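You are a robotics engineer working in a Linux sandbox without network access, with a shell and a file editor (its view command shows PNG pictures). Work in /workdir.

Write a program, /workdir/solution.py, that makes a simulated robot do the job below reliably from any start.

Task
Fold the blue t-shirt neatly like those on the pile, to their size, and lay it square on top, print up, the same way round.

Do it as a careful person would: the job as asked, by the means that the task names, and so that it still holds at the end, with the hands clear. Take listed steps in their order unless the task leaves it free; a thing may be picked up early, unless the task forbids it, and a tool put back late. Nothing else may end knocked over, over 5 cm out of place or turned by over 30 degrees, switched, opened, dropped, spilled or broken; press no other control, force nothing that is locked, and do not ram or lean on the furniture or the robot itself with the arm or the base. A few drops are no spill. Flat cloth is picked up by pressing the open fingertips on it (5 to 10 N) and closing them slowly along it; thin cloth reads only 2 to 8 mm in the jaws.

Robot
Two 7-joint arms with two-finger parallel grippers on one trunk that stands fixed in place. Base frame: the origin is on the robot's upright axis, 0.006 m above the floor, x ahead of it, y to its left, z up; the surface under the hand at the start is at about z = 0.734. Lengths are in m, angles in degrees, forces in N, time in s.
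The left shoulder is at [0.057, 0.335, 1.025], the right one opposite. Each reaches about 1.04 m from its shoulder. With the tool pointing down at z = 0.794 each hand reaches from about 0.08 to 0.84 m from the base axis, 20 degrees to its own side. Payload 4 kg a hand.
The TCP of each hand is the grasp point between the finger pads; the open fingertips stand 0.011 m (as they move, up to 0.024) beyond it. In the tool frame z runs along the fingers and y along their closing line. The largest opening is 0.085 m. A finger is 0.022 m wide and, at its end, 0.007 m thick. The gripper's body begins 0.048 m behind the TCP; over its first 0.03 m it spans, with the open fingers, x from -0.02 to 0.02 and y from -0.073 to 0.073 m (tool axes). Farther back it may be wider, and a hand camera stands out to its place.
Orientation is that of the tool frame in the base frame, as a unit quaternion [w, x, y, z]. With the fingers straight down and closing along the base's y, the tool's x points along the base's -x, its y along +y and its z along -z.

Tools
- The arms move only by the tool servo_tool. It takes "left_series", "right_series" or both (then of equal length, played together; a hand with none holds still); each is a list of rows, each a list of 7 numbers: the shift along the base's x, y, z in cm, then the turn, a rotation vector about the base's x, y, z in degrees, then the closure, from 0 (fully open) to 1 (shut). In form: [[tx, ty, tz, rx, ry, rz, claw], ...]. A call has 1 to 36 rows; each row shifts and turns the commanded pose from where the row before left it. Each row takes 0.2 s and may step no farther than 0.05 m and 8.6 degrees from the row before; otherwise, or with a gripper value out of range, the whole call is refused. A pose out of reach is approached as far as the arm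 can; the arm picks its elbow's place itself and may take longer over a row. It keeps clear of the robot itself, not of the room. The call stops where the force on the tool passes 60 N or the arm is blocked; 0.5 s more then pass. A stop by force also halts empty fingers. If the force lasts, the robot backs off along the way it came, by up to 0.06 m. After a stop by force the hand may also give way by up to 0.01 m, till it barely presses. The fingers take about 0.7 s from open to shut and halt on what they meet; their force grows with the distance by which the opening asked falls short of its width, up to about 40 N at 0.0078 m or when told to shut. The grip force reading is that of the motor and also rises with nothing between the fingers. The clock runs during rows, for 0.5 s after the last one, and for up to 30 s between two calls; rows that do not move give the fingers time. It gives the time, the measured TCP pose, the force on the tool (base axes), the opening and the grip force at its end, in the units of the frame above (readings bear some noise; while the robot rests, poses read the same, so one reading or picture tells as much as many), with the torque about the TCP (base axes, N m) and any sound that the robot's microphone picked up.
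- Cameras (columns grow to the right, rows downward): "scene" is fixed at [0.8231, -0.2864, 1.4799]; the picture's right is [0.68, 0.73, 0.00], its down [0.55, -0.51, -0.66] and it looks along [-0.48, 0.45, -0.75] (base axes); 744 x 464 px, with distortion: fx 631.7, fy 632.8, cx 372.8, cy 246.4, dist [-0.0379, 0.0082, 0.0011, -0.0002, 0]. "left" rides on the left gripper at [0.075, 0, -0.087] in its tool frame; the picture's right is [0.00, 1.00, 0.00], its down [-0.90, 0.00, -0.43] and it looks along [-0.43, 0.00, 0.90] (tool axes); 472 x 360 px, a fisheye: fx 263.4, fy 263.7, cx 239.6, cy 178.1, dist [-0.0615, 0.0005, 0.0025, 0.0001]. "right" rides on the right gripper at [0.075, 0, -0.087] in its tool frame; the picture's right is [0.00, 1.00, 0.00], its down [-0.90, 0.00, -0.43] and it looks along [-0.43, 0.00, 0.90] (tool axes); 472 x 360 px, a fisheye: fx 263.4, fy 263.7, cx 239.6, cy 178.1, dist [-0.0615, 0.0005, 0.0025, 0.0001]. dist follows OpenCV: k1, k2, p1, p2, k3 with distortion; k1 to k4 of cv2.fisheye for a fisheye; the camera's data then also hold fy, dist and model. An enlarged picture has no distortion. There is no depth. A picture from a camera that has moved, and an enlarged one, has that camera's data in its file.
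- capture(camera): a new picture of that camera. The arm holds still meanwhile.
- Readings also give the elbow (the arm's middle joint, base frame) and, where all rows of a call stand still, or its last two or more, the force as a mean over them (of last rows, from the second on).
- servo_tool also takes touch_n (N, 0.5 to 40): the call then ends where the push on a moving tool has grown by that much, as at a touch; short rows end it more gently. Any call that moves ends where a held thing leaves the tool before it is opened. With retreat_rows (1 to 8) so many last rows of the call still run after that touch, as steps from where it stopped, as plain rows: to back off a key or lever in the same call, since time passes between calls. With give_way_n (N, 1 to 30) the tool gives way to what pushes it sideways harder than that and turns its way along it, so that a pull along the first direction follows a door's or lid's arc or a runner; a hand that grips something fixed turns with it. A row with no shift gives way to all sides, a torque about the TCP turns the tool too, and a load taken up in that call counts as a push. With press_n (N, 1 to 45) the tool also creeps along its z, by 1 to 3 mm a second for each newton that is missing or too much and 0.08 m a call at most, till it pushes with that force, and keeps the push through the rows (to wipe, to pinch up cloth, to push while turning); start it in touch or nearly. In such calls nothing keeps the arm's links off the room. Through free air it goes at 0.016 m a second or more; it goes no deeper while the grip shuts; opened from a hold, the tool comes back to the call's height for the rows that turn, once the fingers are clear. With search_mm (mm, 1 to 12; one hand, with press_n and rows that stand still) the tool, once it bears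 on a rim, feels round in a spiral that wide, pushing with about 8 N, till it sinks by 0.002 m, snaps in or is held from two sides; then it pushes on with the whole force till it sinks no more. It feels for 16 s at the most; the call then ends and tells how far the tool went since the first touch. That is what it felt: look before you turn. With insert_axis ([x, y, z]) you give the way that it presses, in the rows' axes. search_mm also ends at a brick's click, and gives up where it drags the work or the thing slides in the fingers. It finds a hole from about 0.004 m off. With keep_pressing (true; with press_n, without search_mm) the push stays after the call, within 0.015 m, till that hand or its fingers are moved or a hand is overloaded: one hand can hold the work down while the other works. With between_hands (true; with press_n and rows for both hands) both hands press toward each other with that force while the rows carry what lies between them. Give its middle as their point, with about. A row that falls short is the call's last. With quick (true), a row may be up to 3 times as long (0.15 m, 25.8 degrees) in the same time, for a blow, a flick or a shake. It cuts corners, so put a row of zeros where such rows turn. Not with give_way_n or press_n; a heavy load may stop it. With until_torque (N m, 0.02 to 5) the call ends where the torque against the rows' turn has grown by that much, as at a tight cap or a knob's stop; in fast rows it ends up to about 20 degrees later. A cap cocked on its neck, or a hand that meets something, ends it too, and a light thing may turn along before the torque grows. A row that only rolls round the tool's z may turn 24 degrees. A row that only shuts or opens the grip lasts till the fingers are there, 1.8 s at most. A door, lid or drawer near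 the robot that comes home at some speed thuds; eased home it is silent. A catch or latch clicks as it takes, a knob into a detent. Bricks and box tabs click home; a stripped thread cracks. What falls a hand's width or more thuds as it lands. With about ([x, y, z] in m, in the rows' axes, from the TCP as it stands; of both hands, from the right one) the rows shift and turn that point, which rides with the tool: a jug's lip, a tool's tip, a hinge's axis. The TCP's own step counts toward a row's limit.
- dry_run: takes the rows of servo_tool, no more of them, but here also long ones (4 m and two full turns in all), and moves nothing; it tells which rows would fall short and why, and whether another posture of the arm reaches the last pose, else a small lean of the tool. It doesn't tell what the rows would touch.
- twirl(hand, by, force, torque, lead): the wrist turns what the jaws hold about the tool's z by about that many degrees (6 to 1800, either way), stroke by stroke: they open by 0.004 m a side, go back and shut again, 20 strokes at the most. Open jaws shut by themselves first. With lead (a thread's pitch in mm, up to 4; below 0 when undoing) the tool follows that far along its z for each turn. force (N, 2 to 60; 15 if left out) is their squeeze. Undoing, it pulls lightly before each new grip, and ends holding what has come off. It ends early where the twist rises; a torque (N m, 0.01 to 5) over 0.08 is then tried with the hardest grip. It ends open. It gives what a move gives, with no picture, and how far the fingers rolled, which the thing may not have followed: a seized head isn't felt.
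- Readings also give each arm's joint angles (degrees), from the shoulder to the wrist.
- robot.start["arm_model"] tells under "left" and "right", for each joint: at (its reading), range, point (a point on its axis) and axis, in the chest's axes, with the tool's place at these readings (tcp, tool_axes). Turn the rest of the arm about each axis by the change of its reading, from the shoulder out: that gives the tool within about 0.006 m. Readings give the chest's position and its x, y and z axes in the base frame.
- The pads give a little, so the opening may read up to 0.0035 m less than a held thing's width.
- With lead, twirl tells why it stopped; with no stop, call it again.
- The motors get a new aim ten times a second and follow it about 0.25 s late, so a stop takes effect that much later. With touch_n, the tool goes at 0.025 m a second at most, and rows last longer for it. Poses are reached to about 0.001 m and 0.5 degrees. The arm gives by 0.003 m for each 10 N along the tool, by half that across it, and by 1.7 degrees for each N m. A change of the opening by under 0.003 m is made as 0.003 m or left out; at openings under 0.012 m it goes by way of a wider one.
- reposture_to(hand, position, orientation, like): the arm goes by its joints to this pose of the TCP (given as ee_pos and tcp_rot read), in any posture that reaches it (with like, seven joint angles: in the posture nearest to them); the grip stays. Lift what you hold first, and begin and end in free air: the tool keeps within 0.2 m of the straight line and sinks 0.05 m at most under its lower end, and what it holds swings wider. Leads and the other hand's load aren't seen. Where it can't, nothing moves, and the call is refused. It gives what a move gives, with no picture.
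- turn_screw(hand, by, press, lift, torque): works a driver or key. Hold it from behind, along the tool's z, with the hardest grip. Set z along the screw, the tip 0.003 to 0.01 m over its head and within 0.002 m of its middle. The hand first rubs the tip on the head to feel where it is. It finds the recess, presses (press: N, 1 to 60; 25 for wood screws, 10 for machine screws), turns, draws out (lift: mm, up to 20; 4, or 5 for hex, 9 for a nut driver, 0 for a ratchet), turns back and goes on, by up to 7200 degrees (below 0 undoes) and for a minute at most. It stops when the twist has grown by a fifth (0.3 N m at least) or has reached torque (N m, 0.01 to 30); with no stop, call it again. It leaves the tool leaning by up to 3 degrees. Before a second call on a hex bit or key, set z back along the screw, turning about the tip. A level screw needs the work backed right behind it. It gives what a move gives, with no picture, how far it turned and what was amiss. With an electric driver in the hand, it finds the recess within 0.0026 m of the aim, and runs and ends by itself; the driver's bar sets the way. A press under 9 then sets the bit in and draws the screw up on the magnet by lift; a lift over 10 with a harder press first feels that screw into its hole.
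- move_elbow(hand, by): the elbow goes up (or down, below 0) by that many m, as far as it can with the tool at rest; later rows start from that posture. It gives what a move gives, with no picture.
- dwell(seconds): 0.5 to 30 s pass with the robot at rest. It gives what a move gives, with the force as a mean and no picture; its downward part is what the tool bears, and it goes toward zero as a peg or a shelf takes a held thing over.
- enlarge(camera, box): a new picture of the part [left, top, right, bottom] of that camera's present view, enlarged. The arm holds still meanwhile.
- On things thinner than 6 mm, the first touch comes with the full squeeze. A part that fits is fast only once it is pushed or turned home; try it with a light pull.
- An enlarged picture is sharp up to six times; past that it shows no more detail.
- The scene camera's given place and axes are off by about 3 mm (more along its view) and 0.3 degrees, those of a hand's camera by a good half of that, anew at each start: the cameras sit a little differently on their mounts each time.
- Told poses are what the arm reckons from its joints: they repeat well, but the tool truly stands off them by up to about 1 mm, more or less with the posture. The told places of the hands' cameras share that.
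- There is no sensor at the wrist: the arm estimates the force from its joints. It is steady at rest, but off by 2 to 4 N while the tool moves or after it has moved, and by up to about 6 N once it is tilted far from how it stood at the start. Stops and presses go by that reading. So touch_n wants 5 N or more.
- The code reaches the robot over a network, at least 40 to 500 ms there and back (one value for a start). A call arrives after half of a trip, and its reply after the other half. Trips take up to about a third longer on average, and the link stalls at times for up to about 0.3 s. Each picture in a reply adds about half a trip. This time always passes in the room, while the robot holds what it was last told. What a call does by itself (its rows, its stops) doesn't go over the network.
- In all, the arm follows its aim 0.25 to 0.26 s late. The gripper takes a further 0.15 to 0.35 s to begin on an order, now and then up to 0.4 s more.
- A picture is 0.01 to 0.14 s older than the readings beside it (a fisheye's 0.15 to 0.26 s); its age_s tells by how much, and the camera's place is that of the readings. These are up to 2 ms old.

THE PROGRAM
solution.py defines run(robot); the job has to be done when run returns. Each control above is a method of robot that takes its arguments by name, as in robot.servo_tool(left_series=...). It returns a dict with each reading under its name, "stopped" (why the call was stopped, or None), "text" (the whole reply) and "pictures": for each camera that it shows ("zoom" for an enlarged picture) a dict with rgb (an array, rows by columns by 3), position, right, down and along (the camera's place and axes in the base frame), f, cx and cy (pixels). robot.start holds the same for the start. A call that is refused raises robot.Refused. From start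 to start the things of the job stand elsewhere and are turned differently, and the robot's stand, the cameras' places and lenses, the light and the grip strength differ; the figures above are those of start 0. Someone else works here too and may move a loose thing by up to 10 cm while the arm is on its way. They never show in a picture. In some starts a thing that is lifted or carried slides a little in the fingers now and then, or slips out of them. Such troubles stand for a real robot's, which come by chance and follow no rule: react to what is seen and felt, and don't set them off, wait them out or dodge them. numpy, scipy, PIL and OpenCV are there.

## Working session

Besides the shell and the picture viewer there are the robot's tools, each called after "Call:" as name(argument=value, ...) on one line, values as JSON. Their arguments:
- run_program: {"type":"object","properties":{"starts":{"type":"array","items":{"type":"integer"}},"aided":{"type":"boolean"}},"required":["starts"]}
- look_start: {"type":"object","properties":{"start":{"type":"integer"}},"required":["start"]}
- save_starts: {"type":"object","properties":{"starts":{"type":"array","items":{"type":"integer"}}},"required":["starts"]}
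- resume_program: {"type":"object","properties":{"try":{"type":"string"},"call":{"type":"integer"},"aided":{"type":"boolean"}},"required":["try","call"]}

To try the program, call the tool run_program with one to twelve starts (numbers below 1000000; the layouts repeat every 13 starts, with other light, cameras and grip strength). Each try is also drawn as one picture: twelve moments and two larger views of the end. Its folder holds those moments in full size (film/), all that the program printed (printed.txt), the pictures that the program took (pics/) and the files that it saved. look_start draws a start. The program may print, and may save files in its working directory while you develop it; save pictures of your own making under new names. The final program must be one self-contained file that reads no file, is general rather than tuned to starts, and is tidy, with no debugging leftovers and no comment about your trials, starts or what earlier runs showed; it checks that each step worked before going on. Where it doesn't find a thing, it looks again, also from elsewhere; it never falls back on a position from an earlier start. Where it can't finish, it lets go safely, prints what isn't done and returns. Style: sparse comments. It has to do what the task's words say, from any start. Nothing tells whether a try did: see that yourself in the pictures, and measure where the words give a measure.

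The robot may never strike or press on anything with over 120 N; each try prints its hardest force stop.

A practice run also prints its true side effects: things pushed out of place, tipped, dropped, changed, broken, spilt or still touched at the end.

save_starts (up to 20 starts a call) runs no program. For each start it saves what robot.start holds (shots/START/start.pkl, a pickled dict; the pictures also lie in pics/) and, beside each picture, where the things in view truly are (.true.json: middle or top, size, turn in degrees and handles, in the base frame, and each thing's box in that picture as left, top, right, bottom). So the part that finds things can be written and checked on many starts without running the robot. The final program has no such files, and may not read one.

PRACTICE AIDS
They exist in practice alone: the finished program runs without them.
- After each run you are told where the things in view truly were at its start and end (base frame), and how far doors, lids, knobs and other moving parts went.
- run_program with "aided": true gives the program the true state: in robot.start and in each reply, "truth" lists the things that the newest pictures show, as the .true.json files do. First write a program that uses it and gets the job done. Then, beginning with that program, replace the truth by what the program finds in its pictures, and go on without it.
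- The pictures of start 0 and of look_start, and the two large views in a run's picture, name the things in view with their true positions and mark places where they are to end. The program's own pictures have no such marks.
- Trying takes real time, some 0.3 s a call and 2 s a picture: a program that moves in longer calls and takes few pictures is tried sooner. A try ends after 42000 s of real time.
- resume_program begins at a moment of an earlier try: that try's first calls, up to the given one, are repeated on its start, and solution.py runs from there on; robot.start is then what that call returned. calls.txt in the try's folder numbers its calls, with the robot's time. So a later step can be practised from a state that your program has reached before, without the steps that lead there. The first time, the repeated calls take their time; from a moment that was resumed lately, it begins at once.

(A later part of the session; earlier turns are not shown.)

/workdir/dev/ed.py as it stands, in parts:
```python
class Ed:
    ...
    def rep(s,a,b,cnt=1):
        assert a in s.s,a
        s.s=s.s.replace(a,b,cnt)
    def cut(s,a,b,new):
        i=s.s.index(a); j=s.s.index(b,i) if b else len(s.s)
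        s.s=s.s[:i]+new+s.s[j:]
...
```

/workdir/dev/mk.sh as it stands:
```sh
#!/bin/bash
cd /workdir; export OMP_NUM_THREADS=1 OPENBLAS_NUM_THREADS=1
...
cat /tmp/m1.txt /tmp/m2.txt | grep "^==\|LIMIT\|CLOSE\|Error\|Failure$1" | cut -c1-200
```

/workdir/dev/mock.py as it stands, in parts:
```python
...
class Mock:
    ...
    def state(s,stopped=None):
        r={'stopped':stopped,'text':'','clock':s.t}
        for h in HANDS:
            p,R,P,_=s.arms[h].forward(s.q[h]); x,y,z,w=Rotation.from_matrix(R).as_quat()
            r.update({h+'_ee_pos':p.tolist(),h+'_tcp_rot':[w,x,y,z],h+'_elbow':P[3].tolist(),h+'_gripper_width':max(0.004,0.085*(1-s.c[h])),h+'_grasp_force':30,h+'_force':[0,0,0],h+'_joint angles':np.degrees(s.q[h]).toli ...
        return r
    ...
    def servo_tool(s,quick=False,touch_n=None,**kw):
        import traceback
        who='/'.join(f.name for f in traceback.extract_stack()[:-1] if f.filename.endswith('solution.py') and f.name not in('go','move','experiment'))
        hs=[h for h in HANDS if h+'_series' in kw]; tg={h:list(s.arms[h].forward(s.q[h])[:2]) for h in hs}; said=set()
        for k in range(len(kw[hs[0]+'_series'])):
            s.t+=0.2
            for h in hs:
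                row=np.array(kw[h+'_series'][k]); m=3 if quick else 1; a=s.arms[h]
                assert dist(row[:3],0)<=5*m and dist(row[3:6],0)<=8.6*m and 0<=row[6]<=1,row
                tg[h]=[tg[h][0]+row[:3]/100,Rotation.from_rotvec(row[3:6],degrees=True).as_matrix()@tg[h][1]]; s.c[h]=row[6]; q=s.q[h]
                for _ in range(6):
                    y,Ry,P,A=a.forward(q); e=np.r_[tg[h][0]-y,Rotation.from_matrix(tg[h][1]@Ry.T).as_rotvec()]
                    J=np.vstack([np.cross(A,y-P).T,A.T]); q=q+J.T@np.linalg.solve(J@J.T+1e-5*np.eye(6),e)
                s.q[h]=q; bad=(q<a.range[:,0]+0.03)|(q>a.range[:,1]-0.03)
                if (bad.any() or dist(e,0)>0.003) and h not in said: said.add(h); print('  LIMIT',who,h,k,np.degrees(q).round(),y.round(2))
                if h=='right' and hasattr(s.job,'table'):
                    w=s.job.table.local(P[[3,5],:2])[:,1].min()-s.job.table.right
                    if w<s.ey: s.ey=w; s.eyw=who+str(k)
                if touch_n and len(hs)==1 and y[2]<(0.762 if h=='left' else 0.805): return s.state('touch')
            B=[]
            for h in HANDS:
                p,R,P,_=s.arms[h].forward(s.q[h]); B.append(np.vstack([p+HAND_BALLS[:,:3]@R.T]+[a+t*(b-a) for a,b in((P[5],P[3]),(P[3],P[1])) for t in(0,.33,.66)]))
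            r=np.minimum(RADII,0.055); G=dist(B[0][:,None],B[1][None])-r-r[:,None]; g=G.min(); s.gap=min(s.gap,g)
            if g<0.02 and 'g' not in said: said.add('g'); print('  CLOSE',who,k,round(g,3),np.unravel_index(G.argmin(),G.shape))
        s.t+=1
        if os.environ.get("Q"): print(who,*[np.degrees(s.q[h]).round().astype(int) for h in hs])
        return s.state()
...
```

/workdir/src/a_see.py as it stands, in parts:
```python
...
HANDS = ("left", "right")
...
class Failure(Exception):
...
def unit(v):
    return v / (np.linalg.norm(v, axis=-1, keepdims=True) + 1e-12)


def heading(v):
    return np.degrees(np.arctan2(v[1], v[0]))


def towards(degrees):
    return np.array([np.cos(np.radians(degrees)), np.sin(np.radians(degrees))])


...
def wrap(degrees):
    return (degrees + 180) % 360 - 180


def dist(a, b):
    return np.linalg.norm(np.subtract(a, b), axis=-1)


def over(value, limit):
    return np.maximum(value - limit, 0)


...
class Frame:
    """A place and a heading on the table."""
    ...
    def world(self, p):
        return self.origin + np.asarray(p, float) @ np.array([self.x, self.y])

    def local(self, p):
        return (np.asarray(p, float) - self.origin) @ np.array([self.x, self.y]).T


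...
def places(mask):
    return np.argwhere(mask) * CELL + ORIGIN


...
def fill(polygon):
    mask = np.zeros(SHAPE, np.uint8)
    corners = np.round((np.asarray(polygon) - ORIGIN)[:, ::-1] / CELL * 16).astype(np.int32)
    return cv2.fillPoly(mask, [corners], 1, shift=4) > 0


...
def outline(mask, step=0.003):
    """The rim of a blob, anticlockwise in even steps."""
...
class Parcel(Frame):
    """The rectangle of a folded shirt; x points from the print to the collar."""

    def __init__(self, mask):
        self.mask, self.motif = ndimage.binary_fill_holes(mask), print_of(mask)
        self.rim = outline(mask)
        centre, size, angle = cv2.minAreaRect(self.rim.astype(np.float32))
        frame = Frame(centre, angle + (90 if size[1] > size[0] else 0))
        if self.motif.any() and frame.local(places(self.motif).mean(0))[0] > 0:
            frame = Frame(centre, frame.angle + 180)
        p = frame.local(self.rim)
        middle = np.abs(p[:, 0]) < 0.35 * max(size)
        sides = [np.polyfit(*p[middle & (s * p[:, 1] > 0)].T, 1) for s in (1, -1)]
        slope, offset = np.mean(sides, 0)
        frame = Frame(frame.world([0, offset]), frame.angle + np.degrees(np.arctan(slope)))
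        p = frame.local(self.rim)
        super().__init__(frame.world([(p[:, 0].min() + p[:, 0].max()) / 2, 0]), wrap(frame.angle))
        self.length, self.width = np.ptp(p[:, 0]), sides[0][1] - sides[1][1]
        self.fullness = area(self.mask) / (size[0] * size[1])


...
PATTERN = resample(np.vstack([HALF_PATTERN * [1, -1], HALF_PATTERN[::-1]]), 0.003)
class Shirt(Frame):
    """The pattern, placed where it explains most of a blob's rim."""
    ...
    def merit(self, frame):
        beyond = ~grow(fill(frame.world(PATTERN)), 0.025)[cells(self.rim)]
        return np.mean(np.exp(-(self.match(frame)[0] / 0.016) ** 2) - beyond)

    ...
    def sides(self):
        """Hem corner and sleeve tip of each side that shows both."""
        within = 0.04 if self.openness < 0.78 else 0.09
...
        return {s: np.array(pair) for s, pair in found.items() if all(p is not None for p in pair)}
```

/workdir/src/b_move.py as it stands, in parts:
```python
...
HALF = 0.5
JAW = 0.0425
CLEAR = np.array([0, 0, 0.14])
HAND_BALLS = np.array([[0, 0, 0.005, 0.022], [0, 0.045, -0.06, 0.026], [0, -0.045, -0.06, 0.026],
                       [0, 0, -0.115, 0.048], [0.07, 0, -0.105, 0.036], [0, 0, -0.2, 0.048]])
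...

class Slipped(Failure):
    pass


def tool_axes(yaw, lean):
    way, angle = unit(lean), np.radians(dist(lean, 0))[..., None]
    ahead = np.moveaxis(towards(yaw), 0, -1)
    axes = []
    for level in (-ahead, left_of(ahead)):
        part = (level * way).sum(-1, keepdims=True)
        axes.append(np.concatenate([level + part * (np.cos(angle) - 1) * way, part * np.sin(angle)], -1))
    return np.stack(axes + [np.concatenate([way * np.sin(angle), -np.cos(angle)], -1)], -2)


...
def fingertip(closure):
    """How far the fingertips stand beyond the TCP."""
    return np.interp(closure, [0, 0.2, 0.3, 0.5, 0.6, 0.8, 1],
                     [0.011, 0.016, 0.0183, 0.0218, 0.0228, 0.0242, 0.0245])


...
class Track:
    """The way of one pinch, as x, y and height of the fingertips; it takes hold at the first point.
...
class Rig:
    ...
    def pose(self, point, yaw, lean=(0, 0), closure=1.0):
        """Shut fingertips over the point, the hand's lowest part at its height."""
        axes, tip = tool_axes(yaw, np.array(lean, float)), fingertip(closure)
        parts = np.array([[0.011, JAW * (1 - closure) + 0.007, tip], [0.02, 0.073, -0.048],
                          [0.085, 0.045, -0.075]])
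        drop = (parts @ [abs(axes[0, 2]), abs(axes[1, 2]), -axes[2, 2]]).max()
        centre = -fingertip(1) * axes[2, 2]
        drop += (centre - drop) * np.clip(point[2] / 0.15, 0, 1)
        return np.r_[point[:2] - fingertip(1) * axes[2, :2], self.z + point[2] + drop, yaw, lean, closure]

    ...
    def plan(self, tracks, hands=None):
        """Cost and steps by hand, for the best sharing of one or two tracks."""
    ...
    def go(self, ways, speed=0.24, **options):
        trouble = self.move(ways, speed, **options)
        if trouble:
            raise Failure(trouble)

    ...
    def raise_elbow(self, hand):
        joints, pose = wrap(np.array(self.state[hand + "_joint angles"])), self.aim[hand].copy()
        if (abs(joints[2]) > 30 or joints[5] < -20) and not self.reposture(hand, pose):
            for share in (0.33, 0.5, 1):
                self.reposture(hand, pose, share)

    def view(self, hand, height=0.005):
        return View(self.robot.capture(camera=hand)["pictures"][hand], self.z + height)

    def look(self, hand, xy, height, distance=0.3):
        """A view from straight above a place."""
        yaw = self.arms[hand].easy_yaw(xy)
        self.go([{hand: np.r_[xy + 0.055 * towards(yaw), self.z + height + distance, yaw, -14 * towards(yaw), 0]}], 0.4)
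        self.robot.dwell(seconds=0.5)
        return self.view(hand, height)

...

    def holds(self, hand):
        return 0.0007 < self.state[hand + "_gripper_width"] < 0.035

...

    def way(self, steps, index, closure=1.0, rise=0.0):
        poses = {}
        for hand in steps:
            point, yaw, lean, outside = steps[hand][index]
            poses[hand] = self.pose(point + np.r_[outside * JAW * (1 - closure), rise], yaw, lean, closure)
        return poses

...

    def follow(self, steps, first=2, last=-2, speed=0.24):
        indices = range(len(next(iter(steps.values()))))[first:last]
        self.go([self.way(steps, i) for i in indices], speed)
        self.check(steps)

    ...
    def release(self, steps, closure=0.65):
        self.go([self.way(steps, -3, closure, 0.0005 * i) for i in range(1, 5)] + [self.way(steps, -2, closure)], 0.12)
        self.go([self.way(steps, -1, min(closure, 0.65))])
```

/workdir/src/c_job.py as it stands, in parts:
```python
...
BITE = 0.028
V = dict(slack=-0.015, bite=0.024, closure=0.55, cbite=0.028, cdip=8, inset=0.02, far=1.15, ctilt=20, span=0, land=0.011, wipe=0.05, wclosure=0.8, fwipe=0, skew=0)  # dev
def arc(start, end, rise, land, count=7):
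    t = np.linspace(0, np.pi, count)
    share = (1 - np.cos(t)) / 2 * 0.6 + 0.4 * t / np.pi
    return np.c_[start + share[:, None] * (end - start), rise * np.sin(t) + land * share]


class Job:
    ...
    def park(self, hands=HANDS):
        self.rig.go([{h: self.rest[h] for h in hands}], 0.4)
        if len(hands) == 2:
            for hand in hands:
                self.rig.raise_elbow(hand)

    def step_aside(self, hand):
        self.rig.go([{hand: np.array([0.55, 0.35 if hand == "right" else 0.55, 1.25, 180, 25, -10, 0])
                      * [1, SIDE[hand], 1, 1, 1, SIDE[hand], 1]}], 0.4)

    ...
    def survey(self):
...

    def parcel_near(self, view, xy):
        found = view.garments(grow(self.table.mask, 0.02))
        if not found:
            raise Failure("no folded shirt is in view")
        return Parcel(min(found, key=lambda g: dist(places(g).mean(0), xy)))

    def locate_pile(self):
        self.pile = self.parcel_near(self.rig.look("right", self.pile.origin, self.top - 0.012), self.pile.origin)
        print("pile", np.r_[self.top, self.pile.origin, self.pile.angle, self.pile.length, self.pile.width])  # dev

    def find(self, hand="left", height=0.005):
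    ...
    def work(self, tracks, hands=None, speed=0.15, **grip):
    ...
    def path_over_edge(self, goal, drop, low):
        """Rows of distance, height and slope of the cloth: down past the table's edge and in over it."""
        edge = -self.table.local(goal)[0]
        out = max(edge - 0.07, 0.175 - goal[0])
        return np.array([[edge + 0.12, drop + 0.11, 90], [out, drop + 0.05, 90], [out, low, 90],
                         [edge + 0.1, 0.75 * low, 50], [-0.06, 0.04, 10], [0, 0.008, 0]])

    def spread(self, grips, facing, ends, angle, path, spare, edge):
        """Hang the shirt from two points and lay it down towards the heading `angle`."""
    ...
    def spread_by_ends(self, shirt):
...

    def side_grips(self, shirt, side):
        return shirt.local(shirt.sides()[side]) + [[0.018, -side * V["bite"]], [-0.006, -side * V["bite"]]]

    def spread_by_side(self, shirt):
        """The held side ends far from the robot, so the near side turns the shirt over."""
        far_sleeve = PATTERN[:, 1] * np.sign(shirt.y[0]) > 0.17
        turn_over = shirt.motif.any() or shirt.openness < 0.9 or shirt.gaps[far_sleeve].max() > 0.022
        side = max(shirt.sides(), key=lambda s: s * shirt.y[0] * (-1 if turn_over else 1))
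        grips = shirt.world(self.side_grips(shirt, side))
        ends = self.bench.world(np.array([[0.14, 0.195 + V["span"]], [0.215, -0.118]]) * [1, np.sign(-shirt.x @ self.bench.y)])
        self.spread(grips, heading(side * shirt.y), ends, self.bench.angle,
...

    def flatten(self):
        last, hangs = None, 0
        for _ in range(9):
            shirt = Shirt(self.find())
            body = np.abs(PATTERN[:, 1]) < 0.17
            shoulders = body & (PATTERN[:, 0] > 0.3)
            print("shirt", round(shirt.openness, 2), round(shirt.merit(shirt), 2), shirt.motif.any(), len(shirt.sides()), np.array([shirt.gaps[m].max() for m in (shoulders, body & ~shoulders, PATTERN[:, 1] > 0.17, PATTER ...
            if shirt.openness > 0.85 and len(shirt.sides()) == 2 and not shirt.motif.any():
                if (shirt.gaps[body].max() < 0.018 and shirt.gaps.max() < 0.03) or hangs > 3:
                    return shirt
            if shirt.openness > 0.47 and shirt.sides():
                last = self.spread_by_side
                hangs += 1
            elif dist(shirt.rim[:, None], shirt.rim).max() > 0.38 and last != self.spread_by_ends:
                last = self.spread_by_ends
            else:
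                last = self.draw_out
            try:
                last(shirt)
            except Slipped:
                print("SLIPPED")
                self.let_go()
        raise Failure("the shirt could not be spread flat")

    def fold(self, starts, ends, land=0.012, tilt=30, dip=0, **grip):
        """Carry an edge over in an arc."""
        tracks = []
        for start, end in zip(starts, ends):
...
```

```bash
cd /workdir && cp -r src dev/src_014 && PYTHONPATH=dev python3 - <<'PY'
from ed import Ed
with Ed('a_see.py') as e:
    e.rep('''"""The rectangle of a folded shirt; x points from the print to the collar."""

    def __init__(self, mask):''','''"""The rectangle of a folded shirt; x points to the collar, away from the print or roughly as told."""

    def __init__(self, mask, roughly=None):''')
    e.rep('''        if self.motif.any() and frame''','''        if roughly is not None:
            frame = Frame(centre, roughly)
        elif self.motif.any() and frame''')
with Ed('b_move.py') as e:
    e.cut("        parts = np.array([[0.011, JAW","        return np.r_[point[:2]",'''        parts = np.array([[0, 0.011, JAW * (1 - closure) + 0.007, tip], [0, 0.02, 0.073, -0.048],
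                          [0.03, 0.07, 0.04, -0.08]])
        drop = (parts @ [-axes[0, 2], abs(axes[0, 2]), abs(axes[1, 2]), -axes[2, 2]]).max()
        drop += (-fingertip(1) * axes[2, 2] - drop) * np.interp(point[2], [0.06, 0.16], [0, 1])
''')
    e.cut("    def holds(","    def way(",'''    def holds(self, hand, least=THIN):
        return least < self.state[hand + "_gripper_width"] < 0.03

    def check(self, hands):
        if not all(self.holds(h) for h in hands):
            raise Failure("the cloth is not in the fingers")

''')
    e.cut("class Slipped","def tool_axes","")
    e.rep("JAW = 0.0425\n","JAW = 0.0425\nTHIN = 0.0007\n")
    e.cut("    def way(","    def follow(",'''    def way(self, steps, index, closure=1.0, rise=0.0, deeper=0.0):
        poses = {}
        for hand in steps:
            point, yaw, lean, outside = steps[hand][index]
            poses[hand] = self.pose(point + np.r_[outside * (JAW * (1 - closure) - deeper), rise], yaw, lean, closure)
        return poses

    def close_on(self, steps, closure, deeper, force):
        self.go([self.way(steps, 1, closure, rise, deeper) for rise in (0.04, 0.009, 0.002)])
        self.go([{h: self.aim[h] for h in steps}] * 4, press_n=force, insert_axis=[0, 0, -1])
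        level = self.way(steps, 1, closure)
        offsets = {h: min(self.aim[h][2] - level[h][2], 0.007) for h in steps}
        ways = []
        for i, shut in enumerate(np.r_[np.linspace(closure, 1, 5), 1]):
            ways.append(self.way(steps, 1, shut, 0, deeper))
            for hand, pose in ways[-1].items():
                pose[:3] += np.r_[0.0006 * (-1) ** i * towards(pose[3]), offsets[hand] - 0.001]
        self.go(ways)
        print("pinch", deeper, *[f"{h[0]} off {1000 * offsets[h]:.1f} lean {np.degrees(np.arcsin(tool_axes(*steps[h][1][1:3])[0, 2])):.0f} w {1000 * self.state[h + '_gripper_width']:.1f}" for h in steps])  # dev

    def pinch(self, steps, closure=HALF, wanted=0.0015):
        """A hand that has caught less cloth than wanted tries again, farther in."""
        self.go([self.way(steps, 0, closure)], 0.4)
        for hand in steps:
            self.raise_elbow(hand)
        self.close_on(steps, closure, 0, 6)
        for deeper in (0.005, 0.01):
            lacking = {h: steps[h] for h in steps if not self.holds(h, wanted)}
            if lacking:
                self.go([self.way(lacking, 1, 0.7, rise) for rise in (0.002, 0.003, 0.004, 0.005, 0.04)])
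                self.close_on(lacking, closure - deeper / (2 * JAW), deeper, 9)
        self.check(steps)

''')
with Ed('c_job.py') as e:
    e.rep('''    def parcel_near(self, view, xy):''','''    def parcel_near(self, view, xy, roughly=None):''')
    e.rep("dist(places(g).mean(0), xy)))","dist(places(g).mean(0), xy)), roughly)")
    e.cut('    def side_grips',None,'''    def side_grips(self, shirt, side):
        if side not in shirt.sides():
            raise Failure("the shirt's side was not made out")
        return shirt.local(shirt.sides()[side]) + [[0.018, -side * V["bite"]], [-0.006, -side * V["bite"]]]

    def spread_by_side(self, shirt):
        """Hang the shirt from its near side and lay that side far, which turns it over."""
        side = min(shirt.sides(), key=lambda s: s * shirt.y[0])
        ends = self.bench.world([[0.14, 0.2], [0.215, -0.118]])
        self.spread(shirt.world(self.side_grips(shirt, side)), heading(side * shirt.y), ends, self.bench.angle,
                    self.path_over_edge(ends.mean(0), 0.42, 0.22), 15, True)

    def flatten(self):
        last, was_open = None, False
        for count in range(10):
            shirt = Shirt(self.find())
            print("shirt", round(shirt.openness, 2), round(shirt.merit(shirt), 2), shirt.motif.any(), len(shirt.sides()), round(shirt.gaps.max(), 3))  # dev
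            if was_open and not shirt.motif.any() and shirt.merit(shirt) > (0.88 if count < 6 else 0.78):
                return shirt
            was_open = shirt.openness > 0.8
            if shirt.openness > 0.47 and shirt.sides():
                last = self.spread_by_side
            elif dist(shirt.rim[:, None], shirt.rim).max() > 0.38 and last != self.spread_by_ends:
                last = self.spread_by_ends
            else:
                last = self.draw_out
            last(shirt)
        raise Failure("the shirt could not be spread flat")

    def fold(self, starts, ends, land, tilt, dip=0, drag=0.0, **grip):
        """Carry an edge over in an arc, after dragging the whole garment by it if that is asked."""
        tracks = []
        for start, end in zip(starts, ends):
            out = unit(start - end)
            points = arc(start + drag * out, end + drag * out, 0.4 * dist(start, end), land)
            lean = np.linspace(0, tilt, len(points))
            if drag:
                points = np.vstack([np.r_[start, 0], np.r_[start, 0.008], points[0] + [0, 0, 0.012], points[1:]])
                lean = np.r_[0, 0, lean]
            away = np.r_[-V["fwipe"] * out, 0.002] if V["fwipe"] else np.r_[-0.012 * out, 0.03]
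            tracks.append(Track(points, heading(out), 15, 0, np.outer(lean, out), 30, True, dip, away))
        self.work(tracks, **grip)

    def fold_side(self, shirt, side, crease, drag=0.0):
        """The crease is given as slope and offset in the shirt's frame."""
        starts = self.side_grips(shirt, side)
        ends = np.c_[starts[:, 0], 2 * np.polyval(crease, starts[:, 0]) - starts[:, 1] + side * np.array([-0.003, 0.006])]
        self.fold(shirt.world(starts), shirt.world(ends), 0.009 if V["fwipe"] else 0.012, 30, drag=drag, closure=V["closure"])

    def fold_sides(self, shirt):
        """The near side first, which also brings the shirt within easy reach."""
        near, width, middle = -int(np.sign(shirt.y[0])), self.pile.width, shirt.world([0.215, 0])
        drag = over(min(self.table.local(middle)[0] - 0.135, middle[0] - 0.5), 0)
        self.fold_side(shirt, near, [0, near * width / 2], drag)
        before, shirt = shirt, Shirt(self.find())
        p = shirt.local(shirt.rim)
        crease = np.polyfit(*p[(abs(p[:, 0] - 0.2) < 0.16) & (near * p[:, 1] > 0)].T, 1)
        print("crease", np.r_[drag, before.local(shirt.origin), wrap(shirt.angle - before.angle), np.polyval(crease, [0, 0.4])])  # dev
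        self.fold_side(shirt, -near, crease - [0, near * width])
        return shirt

    def fold_in_half(self, shirt):
        p = shirt.local(outline(self.find(height=0.008)))
        hem, neck = np.median(p[(abs(p[:, 1]) < 0.06) & (p[:, 0] < 0.1), 0]), p[:, 0].max()
        edges = lambda a, b: np.array([np.median(p[(p[:, 0] > a) & (p[:, 0] < b) & (s * p[:, 1] > 0), 1]) for s in (1, -1)])
        low, high = edges(0.015, 0.05), edges(0.33, 0.38)
        print("strip", round(hem, 3), round(neck, 3), low, edges(0.18, 0.24), high)  # dev
        crease = neck - self.pile.length
        starts = np.c_[np.full(2, hem + BITE), low + [-0.016, 0.016]]
        ends = starts * [-1, 1] + [2 * crease - 0.012, high.mean() - low.mean()]
        self.fold(shirt.world(starts), shirt.world(ends), 0.014 if V["fwipe"] else 0.02, 15, dip=7)
        return Frame(shirt.world([(neck + crease) / 2, high.mean()]), shirt.angle)

    def carry_tracks(self, parcel, goal):
        """Both shoulders with the hem on them: up, round, down before the goal and on over it."""
        front = parcel.length / 2 - 0.016 - V["cbite"]
        hang, swing = front + parcel.length / 2, wrap(goal.angle - parcel.angle + 180)
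        up = [np.r_[parcel.world([front - x * hang, 0]), z * hang] for x, z in ((0, 0), (0.05, 0.35), (0.3, 0.8), (0.45, 1.5))]
        down = [np.r_[goal.world([front + 0.006 - x * hang, 0]), self.top + V["land"] + z * hang]
                for x, z in ((V["far"], 1.25), (V["far"], 0.82), (0.75, 0.68), (0.35, 0.42), (0.08, 0.17), (0, 0))]
        middle = np.vstack([up, np.linspace(up[-1], down[0], 4)[1:-1], down])
        turn = swing * np.r_[np.zeros(len(up)), 1 / 3, 2 / 3, np.ones(len(down))]
        tilt = -V["ctilt"] * np.r_[np.zeros(len(middle) - 4), 0.3, 0.6, 0.85, 1][:, None] * goal.x
        aside = np.c_[(parcel.width / 2 - V["inset"]) * towards(parcel.angle + 90 + turn).T, 0 * turn]
        return [Track(middle + side * aside, parcel.angle + V['skew'] * side, 8, turn, tilt, 12, True, V["cdip"], np.r_[V["wipe"] * goal.x, 0.002]) for side in (-1, 1)]

    def slide(self, parcel, side, shift):
        """Pull the folded shirt across the pile by the middle of one side."""
        out = unit(parcel.world(side) - parcel.origin)
        start = parcel.world(side) - 0.026 * out
        points = np.c_[[start, start, start + shift], self.top + np.array([0, 0.008, 0.008])]
        cost, steps = self.rig.plan([Track(points, heading(out), 8, play=12, edge=True, dip=8, away=np.r_[0.05 * out, 0.006])], ["right"])
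        self.rig.pinch(steps, 0.4, 0.005)
        self.rig.follow(steps, speed=0.08)
        self.rig.release(steps)

    def stack(self, parcel):
        rig = self.rig
        self.step_aside("left")
        self.locate_pile()
        self.park()
        pile = self.pile
        for short in (0, 0.04, 0.08, 0.12, 0.16):
            goal = Frame(pile.world([0, short]), pile.angle)
            cost, steps = rig.plan(self.carry_tracks(parcel, goal), HANDS)
            if cost < 200:
                break
        print("stack", short, round(cost), *[f"\\n {h} " + " ".join(f"{y:.0f}({l[0]:.0f},{l[1]:.0f})" for _, y, l, _ in s) for h, s in steps.items()])  # dev
        rig.pinch(steps, 1 - (V["cbite"] + 0.022) / 0.085, 0.0055)
        rig.follow(steps, 2, 8, 0.18)
        rig.follow(steps, 8, speed=0.15)
        rig.release(steps, 0.68)
        self.park()
        self.step_aside("left")
        if short:
            rig.look("right", pile.origin, self.top + 0.01)  # dev
            self.slide(goal, [0, -parcel.width / 2], pile.origin - goal.origin)
''')
PY
cat > dev/e6.py <<'E'
def experiment(job,n,robot):
    k=n%13; fake='fake' in vars(robot)
    V.update(bite=0.026,closure=0.52,fwipe=[0,0.035][k%2],wclosure=0.68,wipe=0.055,cbite=0.034,cdip=[8,12][k//2%2],skew=[0,10][k//4%2],inset=[0.02,0.024][k//4%2])
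    print(V)
    job.survey(); print(job.rig.z,job.bench.origin); B=job.bench
    if fake:
        job.spread_by_ends(Shirt(fill(B.world([[-0.13,0.21],[0,0.15],[0,-0.1],[-0.03,-0.24],[-0.13,-0.1]]))))
        F=Frame(B.world([0.0,0.21]),B.angle-90); shirt=Shirt(fill(F.world(PATTERN)))
        job.spread_by_side(shirt); F.origin-=B.x*over(min(job.table.local(B.origin)[0]-0.135,B.origin[0]-0.5),0)
        job.find=lambda height=0:fill(F.world(np.clip(PATTERN,[-1,-0.092],[1,0.092 if height else 1])))
    else: shirt=job.flatten()
    G=job.fold_in_half(job.fold_sides(shirt))
    job.step_aside('right'); v=job.rig.look('left',G.origin,0.012)
    P=job.parcel_near(v,G.origin,G.angle); print('parcel',G.local(P.origin),round(wrap(P.angle-G.angle),1),np.array([P.length,P.width,P.fullness]))
    if fake: Frame.__init__(P,G.origin,G.angle); P.length=0.225; P.width=0.185
    job.stack(P)
    job.rig.look('right',job.pile.origin,job.top+0.012); job.park(); job.rig.view('left'); job.rig.view('scene')
E
sed -i "s/w=s.job.table.local(P\[\[3,5\],:2\])\[:,1\].min()-s.job.table.right/w=P[3,1]/" dev/mock.py
./build.sh dev/e6.py && dev/mk.sh '\|^stack'; grep "^pinch" /tmp/m2.txt | sed -n 7,12p
```

```text
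  CLOSE fold_in_half/fold/work/pinch 8 0.018 (10, 6)
  CLOSE fold_in_half/fold/work/pinch/close_on 0 0.02 (10, 6)
  CLOSE fold_in_half/fold/work/park 0 0.01 (3, 4)
stack 0 17 
  CLOSE stack/pinch 4 0.018 (4, 3)
  CLOSE stack/follow 9 0.018 (4, 3)
== 0 [0.63 0.23] 192 wall -0.36 survey/locate_pile/look0 -0.53 0.01 6
stack 0 18 
== 1 [0.52 0.  ] 190 wall -0.38 stack/release6 -0.59 0.021 5
  CLOSE fold_in_half/fold/work/pinch 7 0.019 (8, 6)
  CLOSE fold_in_half/fold/work/pinch/close_on 0 0.008 (8, 6)
  CLOSE fold_in_half/fold/work/follow 4 0.018 (8, 6)
  CLOSE fold_in_half/fold/work/park 0 0.017 (3, 4)
stack 0 23 
  CLOSE stack/pinch/close_on 4 0.02 (4, 3)
  CLOSE stack/follow 9 0.02 (4, 3)
== 2 [0.59 0.01] 191 wall -0.37 survey/locate_pile/look0 -0.54 0.008 6
  CLOSE fold_in_half/fold/work/pinch 6 0.014 (3, 4)
  CLOSE fold_in_half/fold/work/follow 10 0.019 (8, 6)
  CLOSE fold_in_half/fold/work/release 2 0.02 (8, 6)
  CLOSE fold_in_half/fold/work/park 0 -0.003 (3, 4)
stack 0 14 
  CLOSE stack/pinch 4 0.019 (4, 3)
  CLOSE stack/pinch/close_on 4 0.02 (4, 3)
  CLOSE stack/follow 10 0.02 (4, 3)
== 3 [0.62 0.11] 190 wall -0.36 survey/locate_pile/look0 -0.59 -0.003 5
  CLOSE fold_in_half/fold/work/park 0 -0.001 (3, 4)
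stack 0 20 
  CLOSE stack/pinch 4 0.019 (4, 3)
  CLOSE stack/pinch/close_on 4 0.019 (4, 3)
  CLOSE stack/pinch/close_on 4 0.017 (4, 3)
  CLOSE stack/follow 0 0.019 (4, 3)
== 4 [0.58 0.13] 190 wall -0.36 survey/locate_pile/look0 -0.54 -0.001 5
  CLOSE fold_in_half/fold/work/pinch/close_on 1 0.018 (8, 6)
  CLOSE fold_in_half/fold/work/park 2 0.02 (1, 1)
stack 0 19 
  CLOSE stack/follow 23 0.018 (6, 10)
  CLOSE stack/follow 0 0.014 (6, 10)
== 5 [0.58 0.  ] 194 wall -0.4 survey/locate_pile/look1 -0.62 0.013 6
  CLOSE fold_in_half/fold/work/pinch 7 0.018 (8, 6)
  CLOSE fold_in_half/fold/work/pinch/close_on 0 0.008 (8, 6)
  CLOSE fold_in_half/fold/work/follow 4 0.019 (8, 6)
stack 0 21 
  CLOSE stack/pinch/close_on 4 0.019 (4, 3)
  CLOSE stack/pinch/close_on 4 0.017 (4, 3)
  CLOSE stack/follow 0 0.019 (4, 3)
== 6 [0.61 0.01] 190 wall -0.38 fold_in_half/fold/work/release0 -0.67 0.008 6
stack 0 37 
  CLOSE stack/pinch/close_on 4 0.018 (4, 3)
  CLOSE stack/pinch/close_on 4 0.015 (4, 3)
  CLOSE stack/follow 9 0.018 (4, 3)
== 7 [0.72 0.13] 192 wall -0.37 stack/release6 -0.59 0.015 6
  CLOSE fold_in_half/fold/work/pinch 7 0.019 (8, 6)
  CLOSE fold_in_half/fold/work/pinch/close_on 0 0.015 (8, 6)
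  CLOSE fold_in_half/fold/work/follow 3 0.017 (8, 6)
stack 0 32 
== 8 [0.66 0.05] 190 wall -0.36 survey/locate_pile/look0 -0.64 0.013 6
  CLOSE fold_in_half/fold/work/park 0 0.007 (3, 4)
stack 0 16 
  CLOSE stack/pinch 4 0.018 (4, 3)
  CLOSE stack/follow 9 0.019 (4, 3)
== 9 [0.6  0.17] 189 wall -0.36 step_aside2 -0.5 0.007 6
  CLOSE fold_in_half/fold/work/pinch 7 0.015 (8, 6)
  CLOSE fold_in_half/fold/work/pinch/close_on 0 0.011 (8, 6)
  CLOSE fold_in_half/fold/work/follow 2 0.019 (8, 6)
  CLOSE fold_in_half/fold/work/park 0 0.014 (3, 4)
stack 0.12 148 
  CLOSE stack/pinch 5 0.005 (6, 10)
  CLOSE stack/pinch/close_on 0 0.014 (6, 10)
  CLOSE stack/pinch/close_on 0 0.018 (6, 11)
  CLOSE stack/pinch/close_on 0 0.019 (6, 11)
== 10 [0.63 0.  ] 225 wall -0.53 stack/slide/release5 -0.89 0.005 6
  CLOSE fold_in_half/fold/work/pinch 7 0.015 (8, 6)
  CLOSE fold_in_half/fold/work/pinch/close_on 0 0.006 (8, 6)
  CLOSE fold_in_half/fold/work/follow 3 0.017 (8, 6)
  CLOSE fold_in_half/fold/work/park 0 0.013 (3, 4)
stack 0 43 
  CLOSE stack/follow 1 0.019 (6, 10)
== 11 [ 0.61 -0.  ] 191 wall -0.37 fold_sides/fold_side/fold/work/park4 -0.68 0.006 6
stack 0 32 
  CLOSE stack/pinch/close_on 4 0.02 (4, 3)
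  CLOSE stack/pinch/close_on 4 0.018 (4, 3)
  CLOSE stack/follow 0 0.019 (4, 3)
== 12 [0.62 0.08] 192 wall -0.36 stack/locate_pile/look0 -0.63 0.018 5
pinch 0.005 l off 2.0 lean 7 w 4.0 r off 2.0 lean -2 w 4.0
pinch 0.01 l off 2.0 lean 7 w 4.0 r off 2.0 lean -2 w 4.0
pinch 0 l off 2.0 lean -0 w 4.0 r off 2.0 lean 3 w 4.0
pinch 0 l off 2.0 lean -0 w 4.0 r off 2.0 lean 8 w 4.0
pinch 0 l off 2.0 lean 0 w 4.0 r off 2.0 lean 4 w 4.0
pinch 0 l off 2.0 lean -1 w 4.0 r off 2.0 lean 27 w 4.0
```

```bash
cd /workdir && ls && wc -l src/*.py && cat build.sh && cat dev/e6.py && cat dev/mk.sh && cat src/a_see.py
```

```text
build.sh
dev
pics
runs
shots
solution.py
src
start0
v
  289 src/a_see.py
  330 src/b_move.py
  271 src/c_job.py
  890 total
#!/bin/bash
# build.sh [experiment file]: joins src/*.py (and an experiment) into solution.py
cd /workdir; python3 - "$@" <<'PY'
import sys,glob
parts=[open(f).read().strip('\n') for f in sorted(glob.glob('src/[a-z]_*.py'))]
s='\n\n\n'.join(parts)+'\n'; open('dev/sol.py','w').write(s)
if len(sys.argv)>1:
    s+='\n\n'+open('dev/common.py').read()+open(sys.argv[1]).read()+'''

def run(robot):
    import sys,traceback; sys.path.insert(0,'/workdir/dev')
    from hook import Logged
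    robot=Logged(robot); job=robot.job=Job(robot)
    try: experiment(job,robot.num,robot)
    except Exception as e:
        traceback.print_exc(file=sys.stdout); print(repr(e)[:200],file=robot.out)
'''
compile(s,'solution.py','exec'); open('solution.py','w').write(s)
PY
def experiment(job,n,robot):
    k=n%13; fake='fake' in vars(robot)
    V.update(bite=0.026,closure=0.52,fwipe=[0,0.035][k%2],wclosure=0.68,wipe=0.055,cbite=0.034,cdip=[8,12][k//2%2],skew=[0,10][k//4%2],inset=[0.02,0.024][k//4%2])
    print(V)
    job.survey(); print(job.rig.z,job.bench.origin); B=job.bench
    if fake:
        job.spread_by_ends(Shirt(fill(B.world([[-0.13,0.21],[0,0.15],[0,-0.1],[-0.03,-0.24],[-0.13,-0.1]]))))
        F=Frame(B.world([0.0,0.21]),B.angle-90); shirt=Shirt(fill(F.world(PATTERN)))
        job.spread_by_side(shirt); F.origin-=B.x*over(min(job.table.local(B.origin)[0]-0.135,B.origin[0]-0.5),0)
        job.find=lambda height=0:fill(F.world(np.clip(PATTERN,[-1,-0.092],[1,0.092 if height else 1])))
    else: shirt=job.flatten()
    G=job.fold_in_half(job.fold_sides(shirt))
    job.step_aside('right'); v=job.rig.look('left',G.origin,0.012)
    P=job.parcel_near(v,G.origin,G.angle); print('parcel',G.local(P.origin),round(wrap(P.angle-G.angle),1),np.array([P.length,P.width,P.fullness]))
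    if fake: Frame.__init__(P,G.origin,G.angle); P.length=0.225; P.width=0.185
    job.stack(P)
    job.rig.look('right',job.pile.origin,job.top+0.012); job.park(); job.rig.view('left'); job.rig.view('scene')
#!/bin/bash
cd /workdir; export OMP_NUM_THREADS=1 OPENBLAS_NUM_THREADS=1
python3 dev/mock.py 0 1 2 3 4 5 > /tmp/m1.txt 2>&1 & python3 dev/mock.py 6 7 8 9 10 11 12 > /tmp/m2.txt 2>&1; wait
cat /tmp/m1.txt /tmp/m2.txt | grep "^==\|LIMIT\|CLOSE\|Error\|Failure$1" | cut -c1-200
"""Spread a crumpled t-shirt, fold it like those on the pile and lay it on top."""
import itertools

import cv2
import numpy as np
from scipy import ndimage, optimize
from scipy.spatial import cKDTree
from scipy.spatial.transform import Rotation

HANDS = ("left", "right")
OTHER = {"left": "right", "right": "left"}
SIDE = {"left": 1.0, "right": -1.0}

CELL = 0.002                          # top views: rows run along x, columns along y
ORIGIN = np.array([0.1, -1.0])
SHAPE = (560, 1000)


class Failure(Exception):
    pass


def unit(v):
    return v / (np.linalg.norm(v, axis=-1, keepdims=True) + 1e-12)


def heading(v):
    return np.degrees(np.arctan2(v[1], v[0]))


def towards(degrees):
    return np.array([np.cos(np.radians(degrees)), np.sin(np.radians(degrees))])


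def left_of(v):
    return np.stack([-v[..., 1], v[..., 0]], -1)


def wrap(degrees):
    return (degrees + 180) % 360 - 180


def dist(a, b):
    return np.linalg.norm(np.subtract(a, b), axis=-1)


def over(value, limit):
    return np.maximum(value - limit, 0)


def minimise(residuals, guess, step, rounds=40):
    """Least squares for a function that takes a batch of guesses."""
    best = np.array(guess, float)
    dampings = np.array([1e-4, 1e-2, 0.1, 1, 10, 100])
    for _ in range(rounds):
        r = residuals(np.vstack([best, best + np.diag(np.broadcast_to(step, best.shape))]))
        slopes, before = r[1:] - r[0], (r[0] ** 2).sum()
        normal = slopes @ slopes.T
        scale = np.diag(np.diag(normal) + 1e-12)
        tries = np.array([best - step * np.linalg.solve(normal + d * scale, slopes @ r[0]) for d in dampings])
        costs = (residuals(tries) ** 2).sum(1)
        if costs.min() > 0.999 * before:
            return before, best
        best = tries[costs.argmin()]
    return costs.min(), best


class Frame:
    """A place and a heading on the table."""

    def __init__(self, origin, angle):
        self.origin, self.angle = np.array(origin, float), float(angle)
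        self.x = towards(angle)
        self.y = left_of(self.x)

    def world(self, p):
        return self.origin + np.asarray(p, float) @ np.array([self.x, self.y])

    def local(self, p):
        return (np.asarray(p, float) - self.origin) @ np.array([self.x, self.y]).T


# ---------------------------------------------------------------- seeing

def project(pic, points):
    d = points - pic["position"]
    x, y, z = d @ pic["right"], d @ pic["down"], d @ pic["along"]
    r = np.hypot(x, y) + 1e-12
    angle = np.arctan2(r, z)
    k = pic.get("dist", np.zeros(5))
    if pic.get("model") == "fisheye":
        radius = angle * np.polyval([k[3], k[2], k[1], k[0], 1], angle ** 2)
    else:
        t = np.tan(np.minimum(angle, 1.1))
        radius = t * np.polyval([k[4], k[1], k[0], 1], t ** 2)
    u = pic["f"] * x * radius / r + pic["cx"]
    v = pic.get("fy", pic["f"]) * y * radius / r + pic["cy"]
    return u.astype(np.float32), v.astype(np.float32), angle


def cells(points):
    index = np.round((np.asarray(points) - ORIGIN) / CELL).astype(int)
    return tuple(np.moveaxis(np.clip(index, 0, np.array(SHAPE) - 1), -1, 0))


def places(mask):
    return np.argwhere(mask) * CELL + ORIGIN


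def area(mask):
    return mask.sum() * CELL ** 2


def grow(mask, by):
    if by < 0:
        return ~grow(~mask, -by)
    return cv2.distanceTransform((~mask).astype(np.uint8), cv2.DIST_L2, 5) <= by / CELL


def fill(polygon):
    mask = np.zeros(SHAPE, np.uint8)
    corners = np.round((np.asarray(polygon) - ORIGIN)[:, ::-1] / CELL * 16).astype(np.int32)
    return cv2.fillPoly(mask, [corners], 1, shift=4) > 0


def blobs(mask, least):
    labels, count = ndimage.label(mask)
    sizes = np.bincount(labels.ravel())[1:] * CELL ** 2
    return [labels == i + 1 for i in np.argsort(-sizes) if sizes[i] >= least]


def resample(loop, step):
    loop = np.vstack([loop, loop[:1]])
    s = np.r_[0, np.cumsum(dist(loop[1:], loop[:-1]))]
    t = np.linspace(0, s[-1], max(int(s[-1] / step), 8), endpoint=False)
    return np.stack([np.interp(t, s, loop[:, i]) for i in range(2)], 1)


def outline(mask, step=0.003):
    """The rim of a blob, anticlockwise in even steps."""
    loops, _ = cv2.findContours(mask.astype(np.uint8), cv2.RETR_EXTERNAL, cv2.CHAIN_APPROX_NONE)
    loop = max(loops, key=len)[:, 0, ::-1] * CELL + ORIGIN
    if cv2.contourArea(loop.astype(np.float32), True) < 0:
        loop = loop[::-1]
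    loop = resample(ndimage.gaussian_filter1d(loop, 1.0, axis=0, mode="wrap"), step)
    return loop + normals(loop) * CELL / 2


def normals(loop, span=2):
    return -left_of(unit(np.roll(loop, -span, 0) - np.roll(loop, span, 0)))


def sharpness(rim, span=8):
    ahead, behind = unit(np.roll(rim, -span, 0) - rim), unit(rim - np.roll(rim, span, 0))
    return np.degrees(np.arctan2((left_of(behind) * ahead).sum(1), (behind * ahead).sum(1)))


class View:
    """A picture redrawn as the plane at height z, seen from above."""

    def __init__(self, pic, z):
        self.pic, self.z = pic, z
        grid = np.moveaxis(np.indices(SHAPE), 0, -1) * CELL + ORIGIN
        u, v, angle = project(pic, np.dstack([grid, np.full(SHAPE, z)]))
        rows, columns = pic["rgb"].shape[:2]
        self.seen = (angle < 1.02) & (u > 1) & (v > 1) & (u < columns - 2) & (v < rows - 2)
        self.rgb = cv2.remap(pic["rgb"].astype(np.float32), u, v, cv2.INTER_LINEAR)
        red, green, blue = np.moveaxis(cv2.GaussianBlur(self.rgb, (0, 0), 0.7), -1, 0)
        self.blue = self.seen & (blue - red > 0.06 * (blue + red) + 2) & (blue > 1.08 * green)
        self.red = red

    def garments(self, within):
        """Blue patches, cut off halfway up their blurred edges."""
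        core = ndimage.binary_opening(self.blue & within, iterations=2)
        window = np.ones((9, 9), np.uint8)
        low, high = cv2.erode(self.red, window), cv2.dilate(self.red, window)
        dark = (self.red < 0.45 * low + 0.55 * high) | (high < 1.5 * low)
        mask = ndimage.binary_opening(core | (grow(core, 0.006) & dark))
        return blobs(mask, 0.004)

    def smooth_region(self):
        light = np.log(cv2.GaussianBlur(self.rgb[..., 1], (0, 0), 1.5) + 10)
        smooth = self.seen & (np.hypot(*np.gradient(light)) < 0.012) & ~self.blue
        around = grow(self.blue & ndimage.binary_erosion(self.blue, iterations=10), 0.08)
        found = blobs(grow(smooth, -0.012), 0.05)
        return grow(max(found, key=lambda b: (b & around).sum()), 0.02) if found else None


class Table(Frame):
    """Its origin is on the near edge, straight ahead of the robot."""

    def __init__(self, views):
        regions = [r for r in (v.smooth_region() for v in views) if r is not None]
        if not regions:
            raise Failure("the table was not found")
        points = places(np.any(regions, 0)).astype(np.float32)
        angle = (cv2.minAreaRect(points)[2] + 45) % 90 - 45
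        low, high = np.percentile(Frame([0, 0], angle).local(points), [0.1, 99.9], axis=0)
        super().__init__(towards(angle) * low[0], angle)
        self.depth, self.right, self.left = high[0] - low[0], low[1], high[1]
        self.mask = fill(self.world([[0, self.right], [self.depth, self.right],
                                     [self.depth, self.left], [0, self.left]]))


def print_of(mask):
    """The light print enclosed by a blue patch."""
    holes = blobs(ndimage.binary_fill_holes(mask) & ~mask, 0.0002)
    return np.any(holes, 0) if holes else np.zeros(SHAPE, bool)


class Parcel(Frame):
    """The rectangle of a folded shirt; x points to the collar, away from the print or roughly as told."""

    def __init__(self, mask, roughly=None):
        self.mask, self.motif = ndimage.binary_fill_holes(mask), print_of(mask)
        self.rim = outline(mask)
        centre, size, angle = cv2.minAreaRect(self.rim.astype(np.float32))
        frame = Frame(centre, angle + (90 if size[1] > size[0] else 0))
        if roughly is not None:
            frame = Frame(centre, roughly)
        elif self.motif.any() and frame.local(places(self.motif).mean(0))[0] > 0:
            frame = Frame(centre, frame.angle + 180)
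        p = frame.local(self.rim)
        middle = np.abs(p[:, 0]) < 0.35 * max(size)
        sides = [np.polyfit(*p[middle & (s * p[:, 1] > 0)].T, 1) for s in (1, -1)]
        slope, offset = np.mean(sides, 0)
        frame = Frame(frame.world([0, offset]), frame.angle + np.degrees(np.arctan(slope)))
        p = frame.local(self.rim)
        super().__init__(frame.world([(p[:, 0].min() + p[:, 0].max()) / 2, 0]), wrap(frame.angle))
        self.length, self.width = np.ptp(p[:, 0]), sides[0][1] - sides[1][1]
        self.fullness = area(self.mask) / (size[0] * size[1])


# A flat t-shirt: x runs from the hem to the collar.
HEM, ARMPIT, CUFF, SLEEVE, NECK = np.array([[0, 0.158], [0.253, 0.162], [0.245, 0.2], [0.333, 0.246], [0.43, 0.053]])
HALF_PATTERN = np.array([HEM, ARMPIT, CUFF, SLEEVE, [0.38, 0.16], [0.402, 0.1], NECK, [0.419, 0.02]])
PATTERN = resample(np.vstack([HALF_PATTERN * [1, -1], HALF_PATTERN[::-1]]), 0.003)


class Shirt(Frame):
    """The pattern, placed where it explains most of a blob's rim."""

    def __init__(self, mask):
        self.mask, self.motif = ndimage.binary_fill_holes(mask), print_of(mask)
        self.rim, self.centre = outline(mask), places(mask).mean(0)
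        self.outward, self.sharpness = normals(self.rim, 4), sharpness(self.rim)
        self.tree = cKDTree(np.c_[PATTERN, 0.02 * normals(PATTERN, 4)])
        guesses = sorted((self.vote(angle) for angle in range(0, 360, 6)), key=self.merit)[-12:]
        best = max((self.refine(guess) for guess in guesses), key=self.merit)
        super().__init__(best.origin, wrap(best.angle))
        self.gaps = cKDTree(self.rim).query(self.world(PATTERN))[0]
        self.openness = area(self.mask) / cv2.contourArea(PATTERN.astype(np.float32))

    def vote(self, angle):
        turned = Frame([0, 0], angle).world(PATTERN)
        i, j = np.nonzero(self.outward[::2] @ normals(turned, 4)[::2].T > 0.97)
        origins = self.rim[::2][i] - turned[::2][j]
        edges = np.linspace(-0.6, 0.6, 121)
        votes = np.histogram2d(*(origins - self.centre).T, edges)[0]
        peak = np.unravel_index(ndimage.gaussian_filter(votes, 1.2).argmax(), votes.shape)
        return Frame(self.centre + edges[list(peak)] + 0.005, angle)

    def match(self, frame):
        return self.tree.query(np.c_[frame.local(self.rim), 0.02 * Frame([0, 0], frame.angle).local(self.outward)])

    def merit(self, frame):
        beyond = ~grow(fill(frame.world(PATTERN)), 0.025)[cells(self.rim)]
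        return np.mean(np.exp(-(self.match(frame)[0] / 0.016) ** 2) - beyond)

    def refine(self, frame):
        for scale in np.geomspace(0.025, 0.01, 8):
            gaps, index = self.match(frame)
            p, n, weight = frame.local(self.rim), normals(PATTERN, 4)[index], 1 / (1 + (gaps / scale) ** 2)
            terms = np.c_[n, (left_of(p) * n).sum(1)] * weight[:, None]
            step = np.linalg.lstsq(terms, ((p - PATTERN[index]) * n).sum(1) * weight, rcond=None)[0]
            frame = Frame(frame.world(step[:2]), frame.angle + np.degrees(step[2]))
        return frame

    def corner(self, landmark, side, within):
        """The corner of the rim that stands for a corner of the pattern, if there is one."""
        away = dist(self.rim, self.world(landmark * [1, side]))
        i = np.argmax(np.where(away < within, self.sharpness - 500 * away, -np.inf))
        return self.rim[i] if away[i] < within and self.sharpness[i] > 45 else None

    def sides(self):
        """Hem corner and sleeve tip of each side that shows both."""
        within = 0.04 if self.openness < 0.78 else 0.09
        found = {s: (self.corner(HEM, s, within), self.corner(SLEEVE, s, 0.07)) for s in (1, -1)}
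        return {s: np.array(pair) for s, pair in found.items() if all(p is not None for p in pair)}
```

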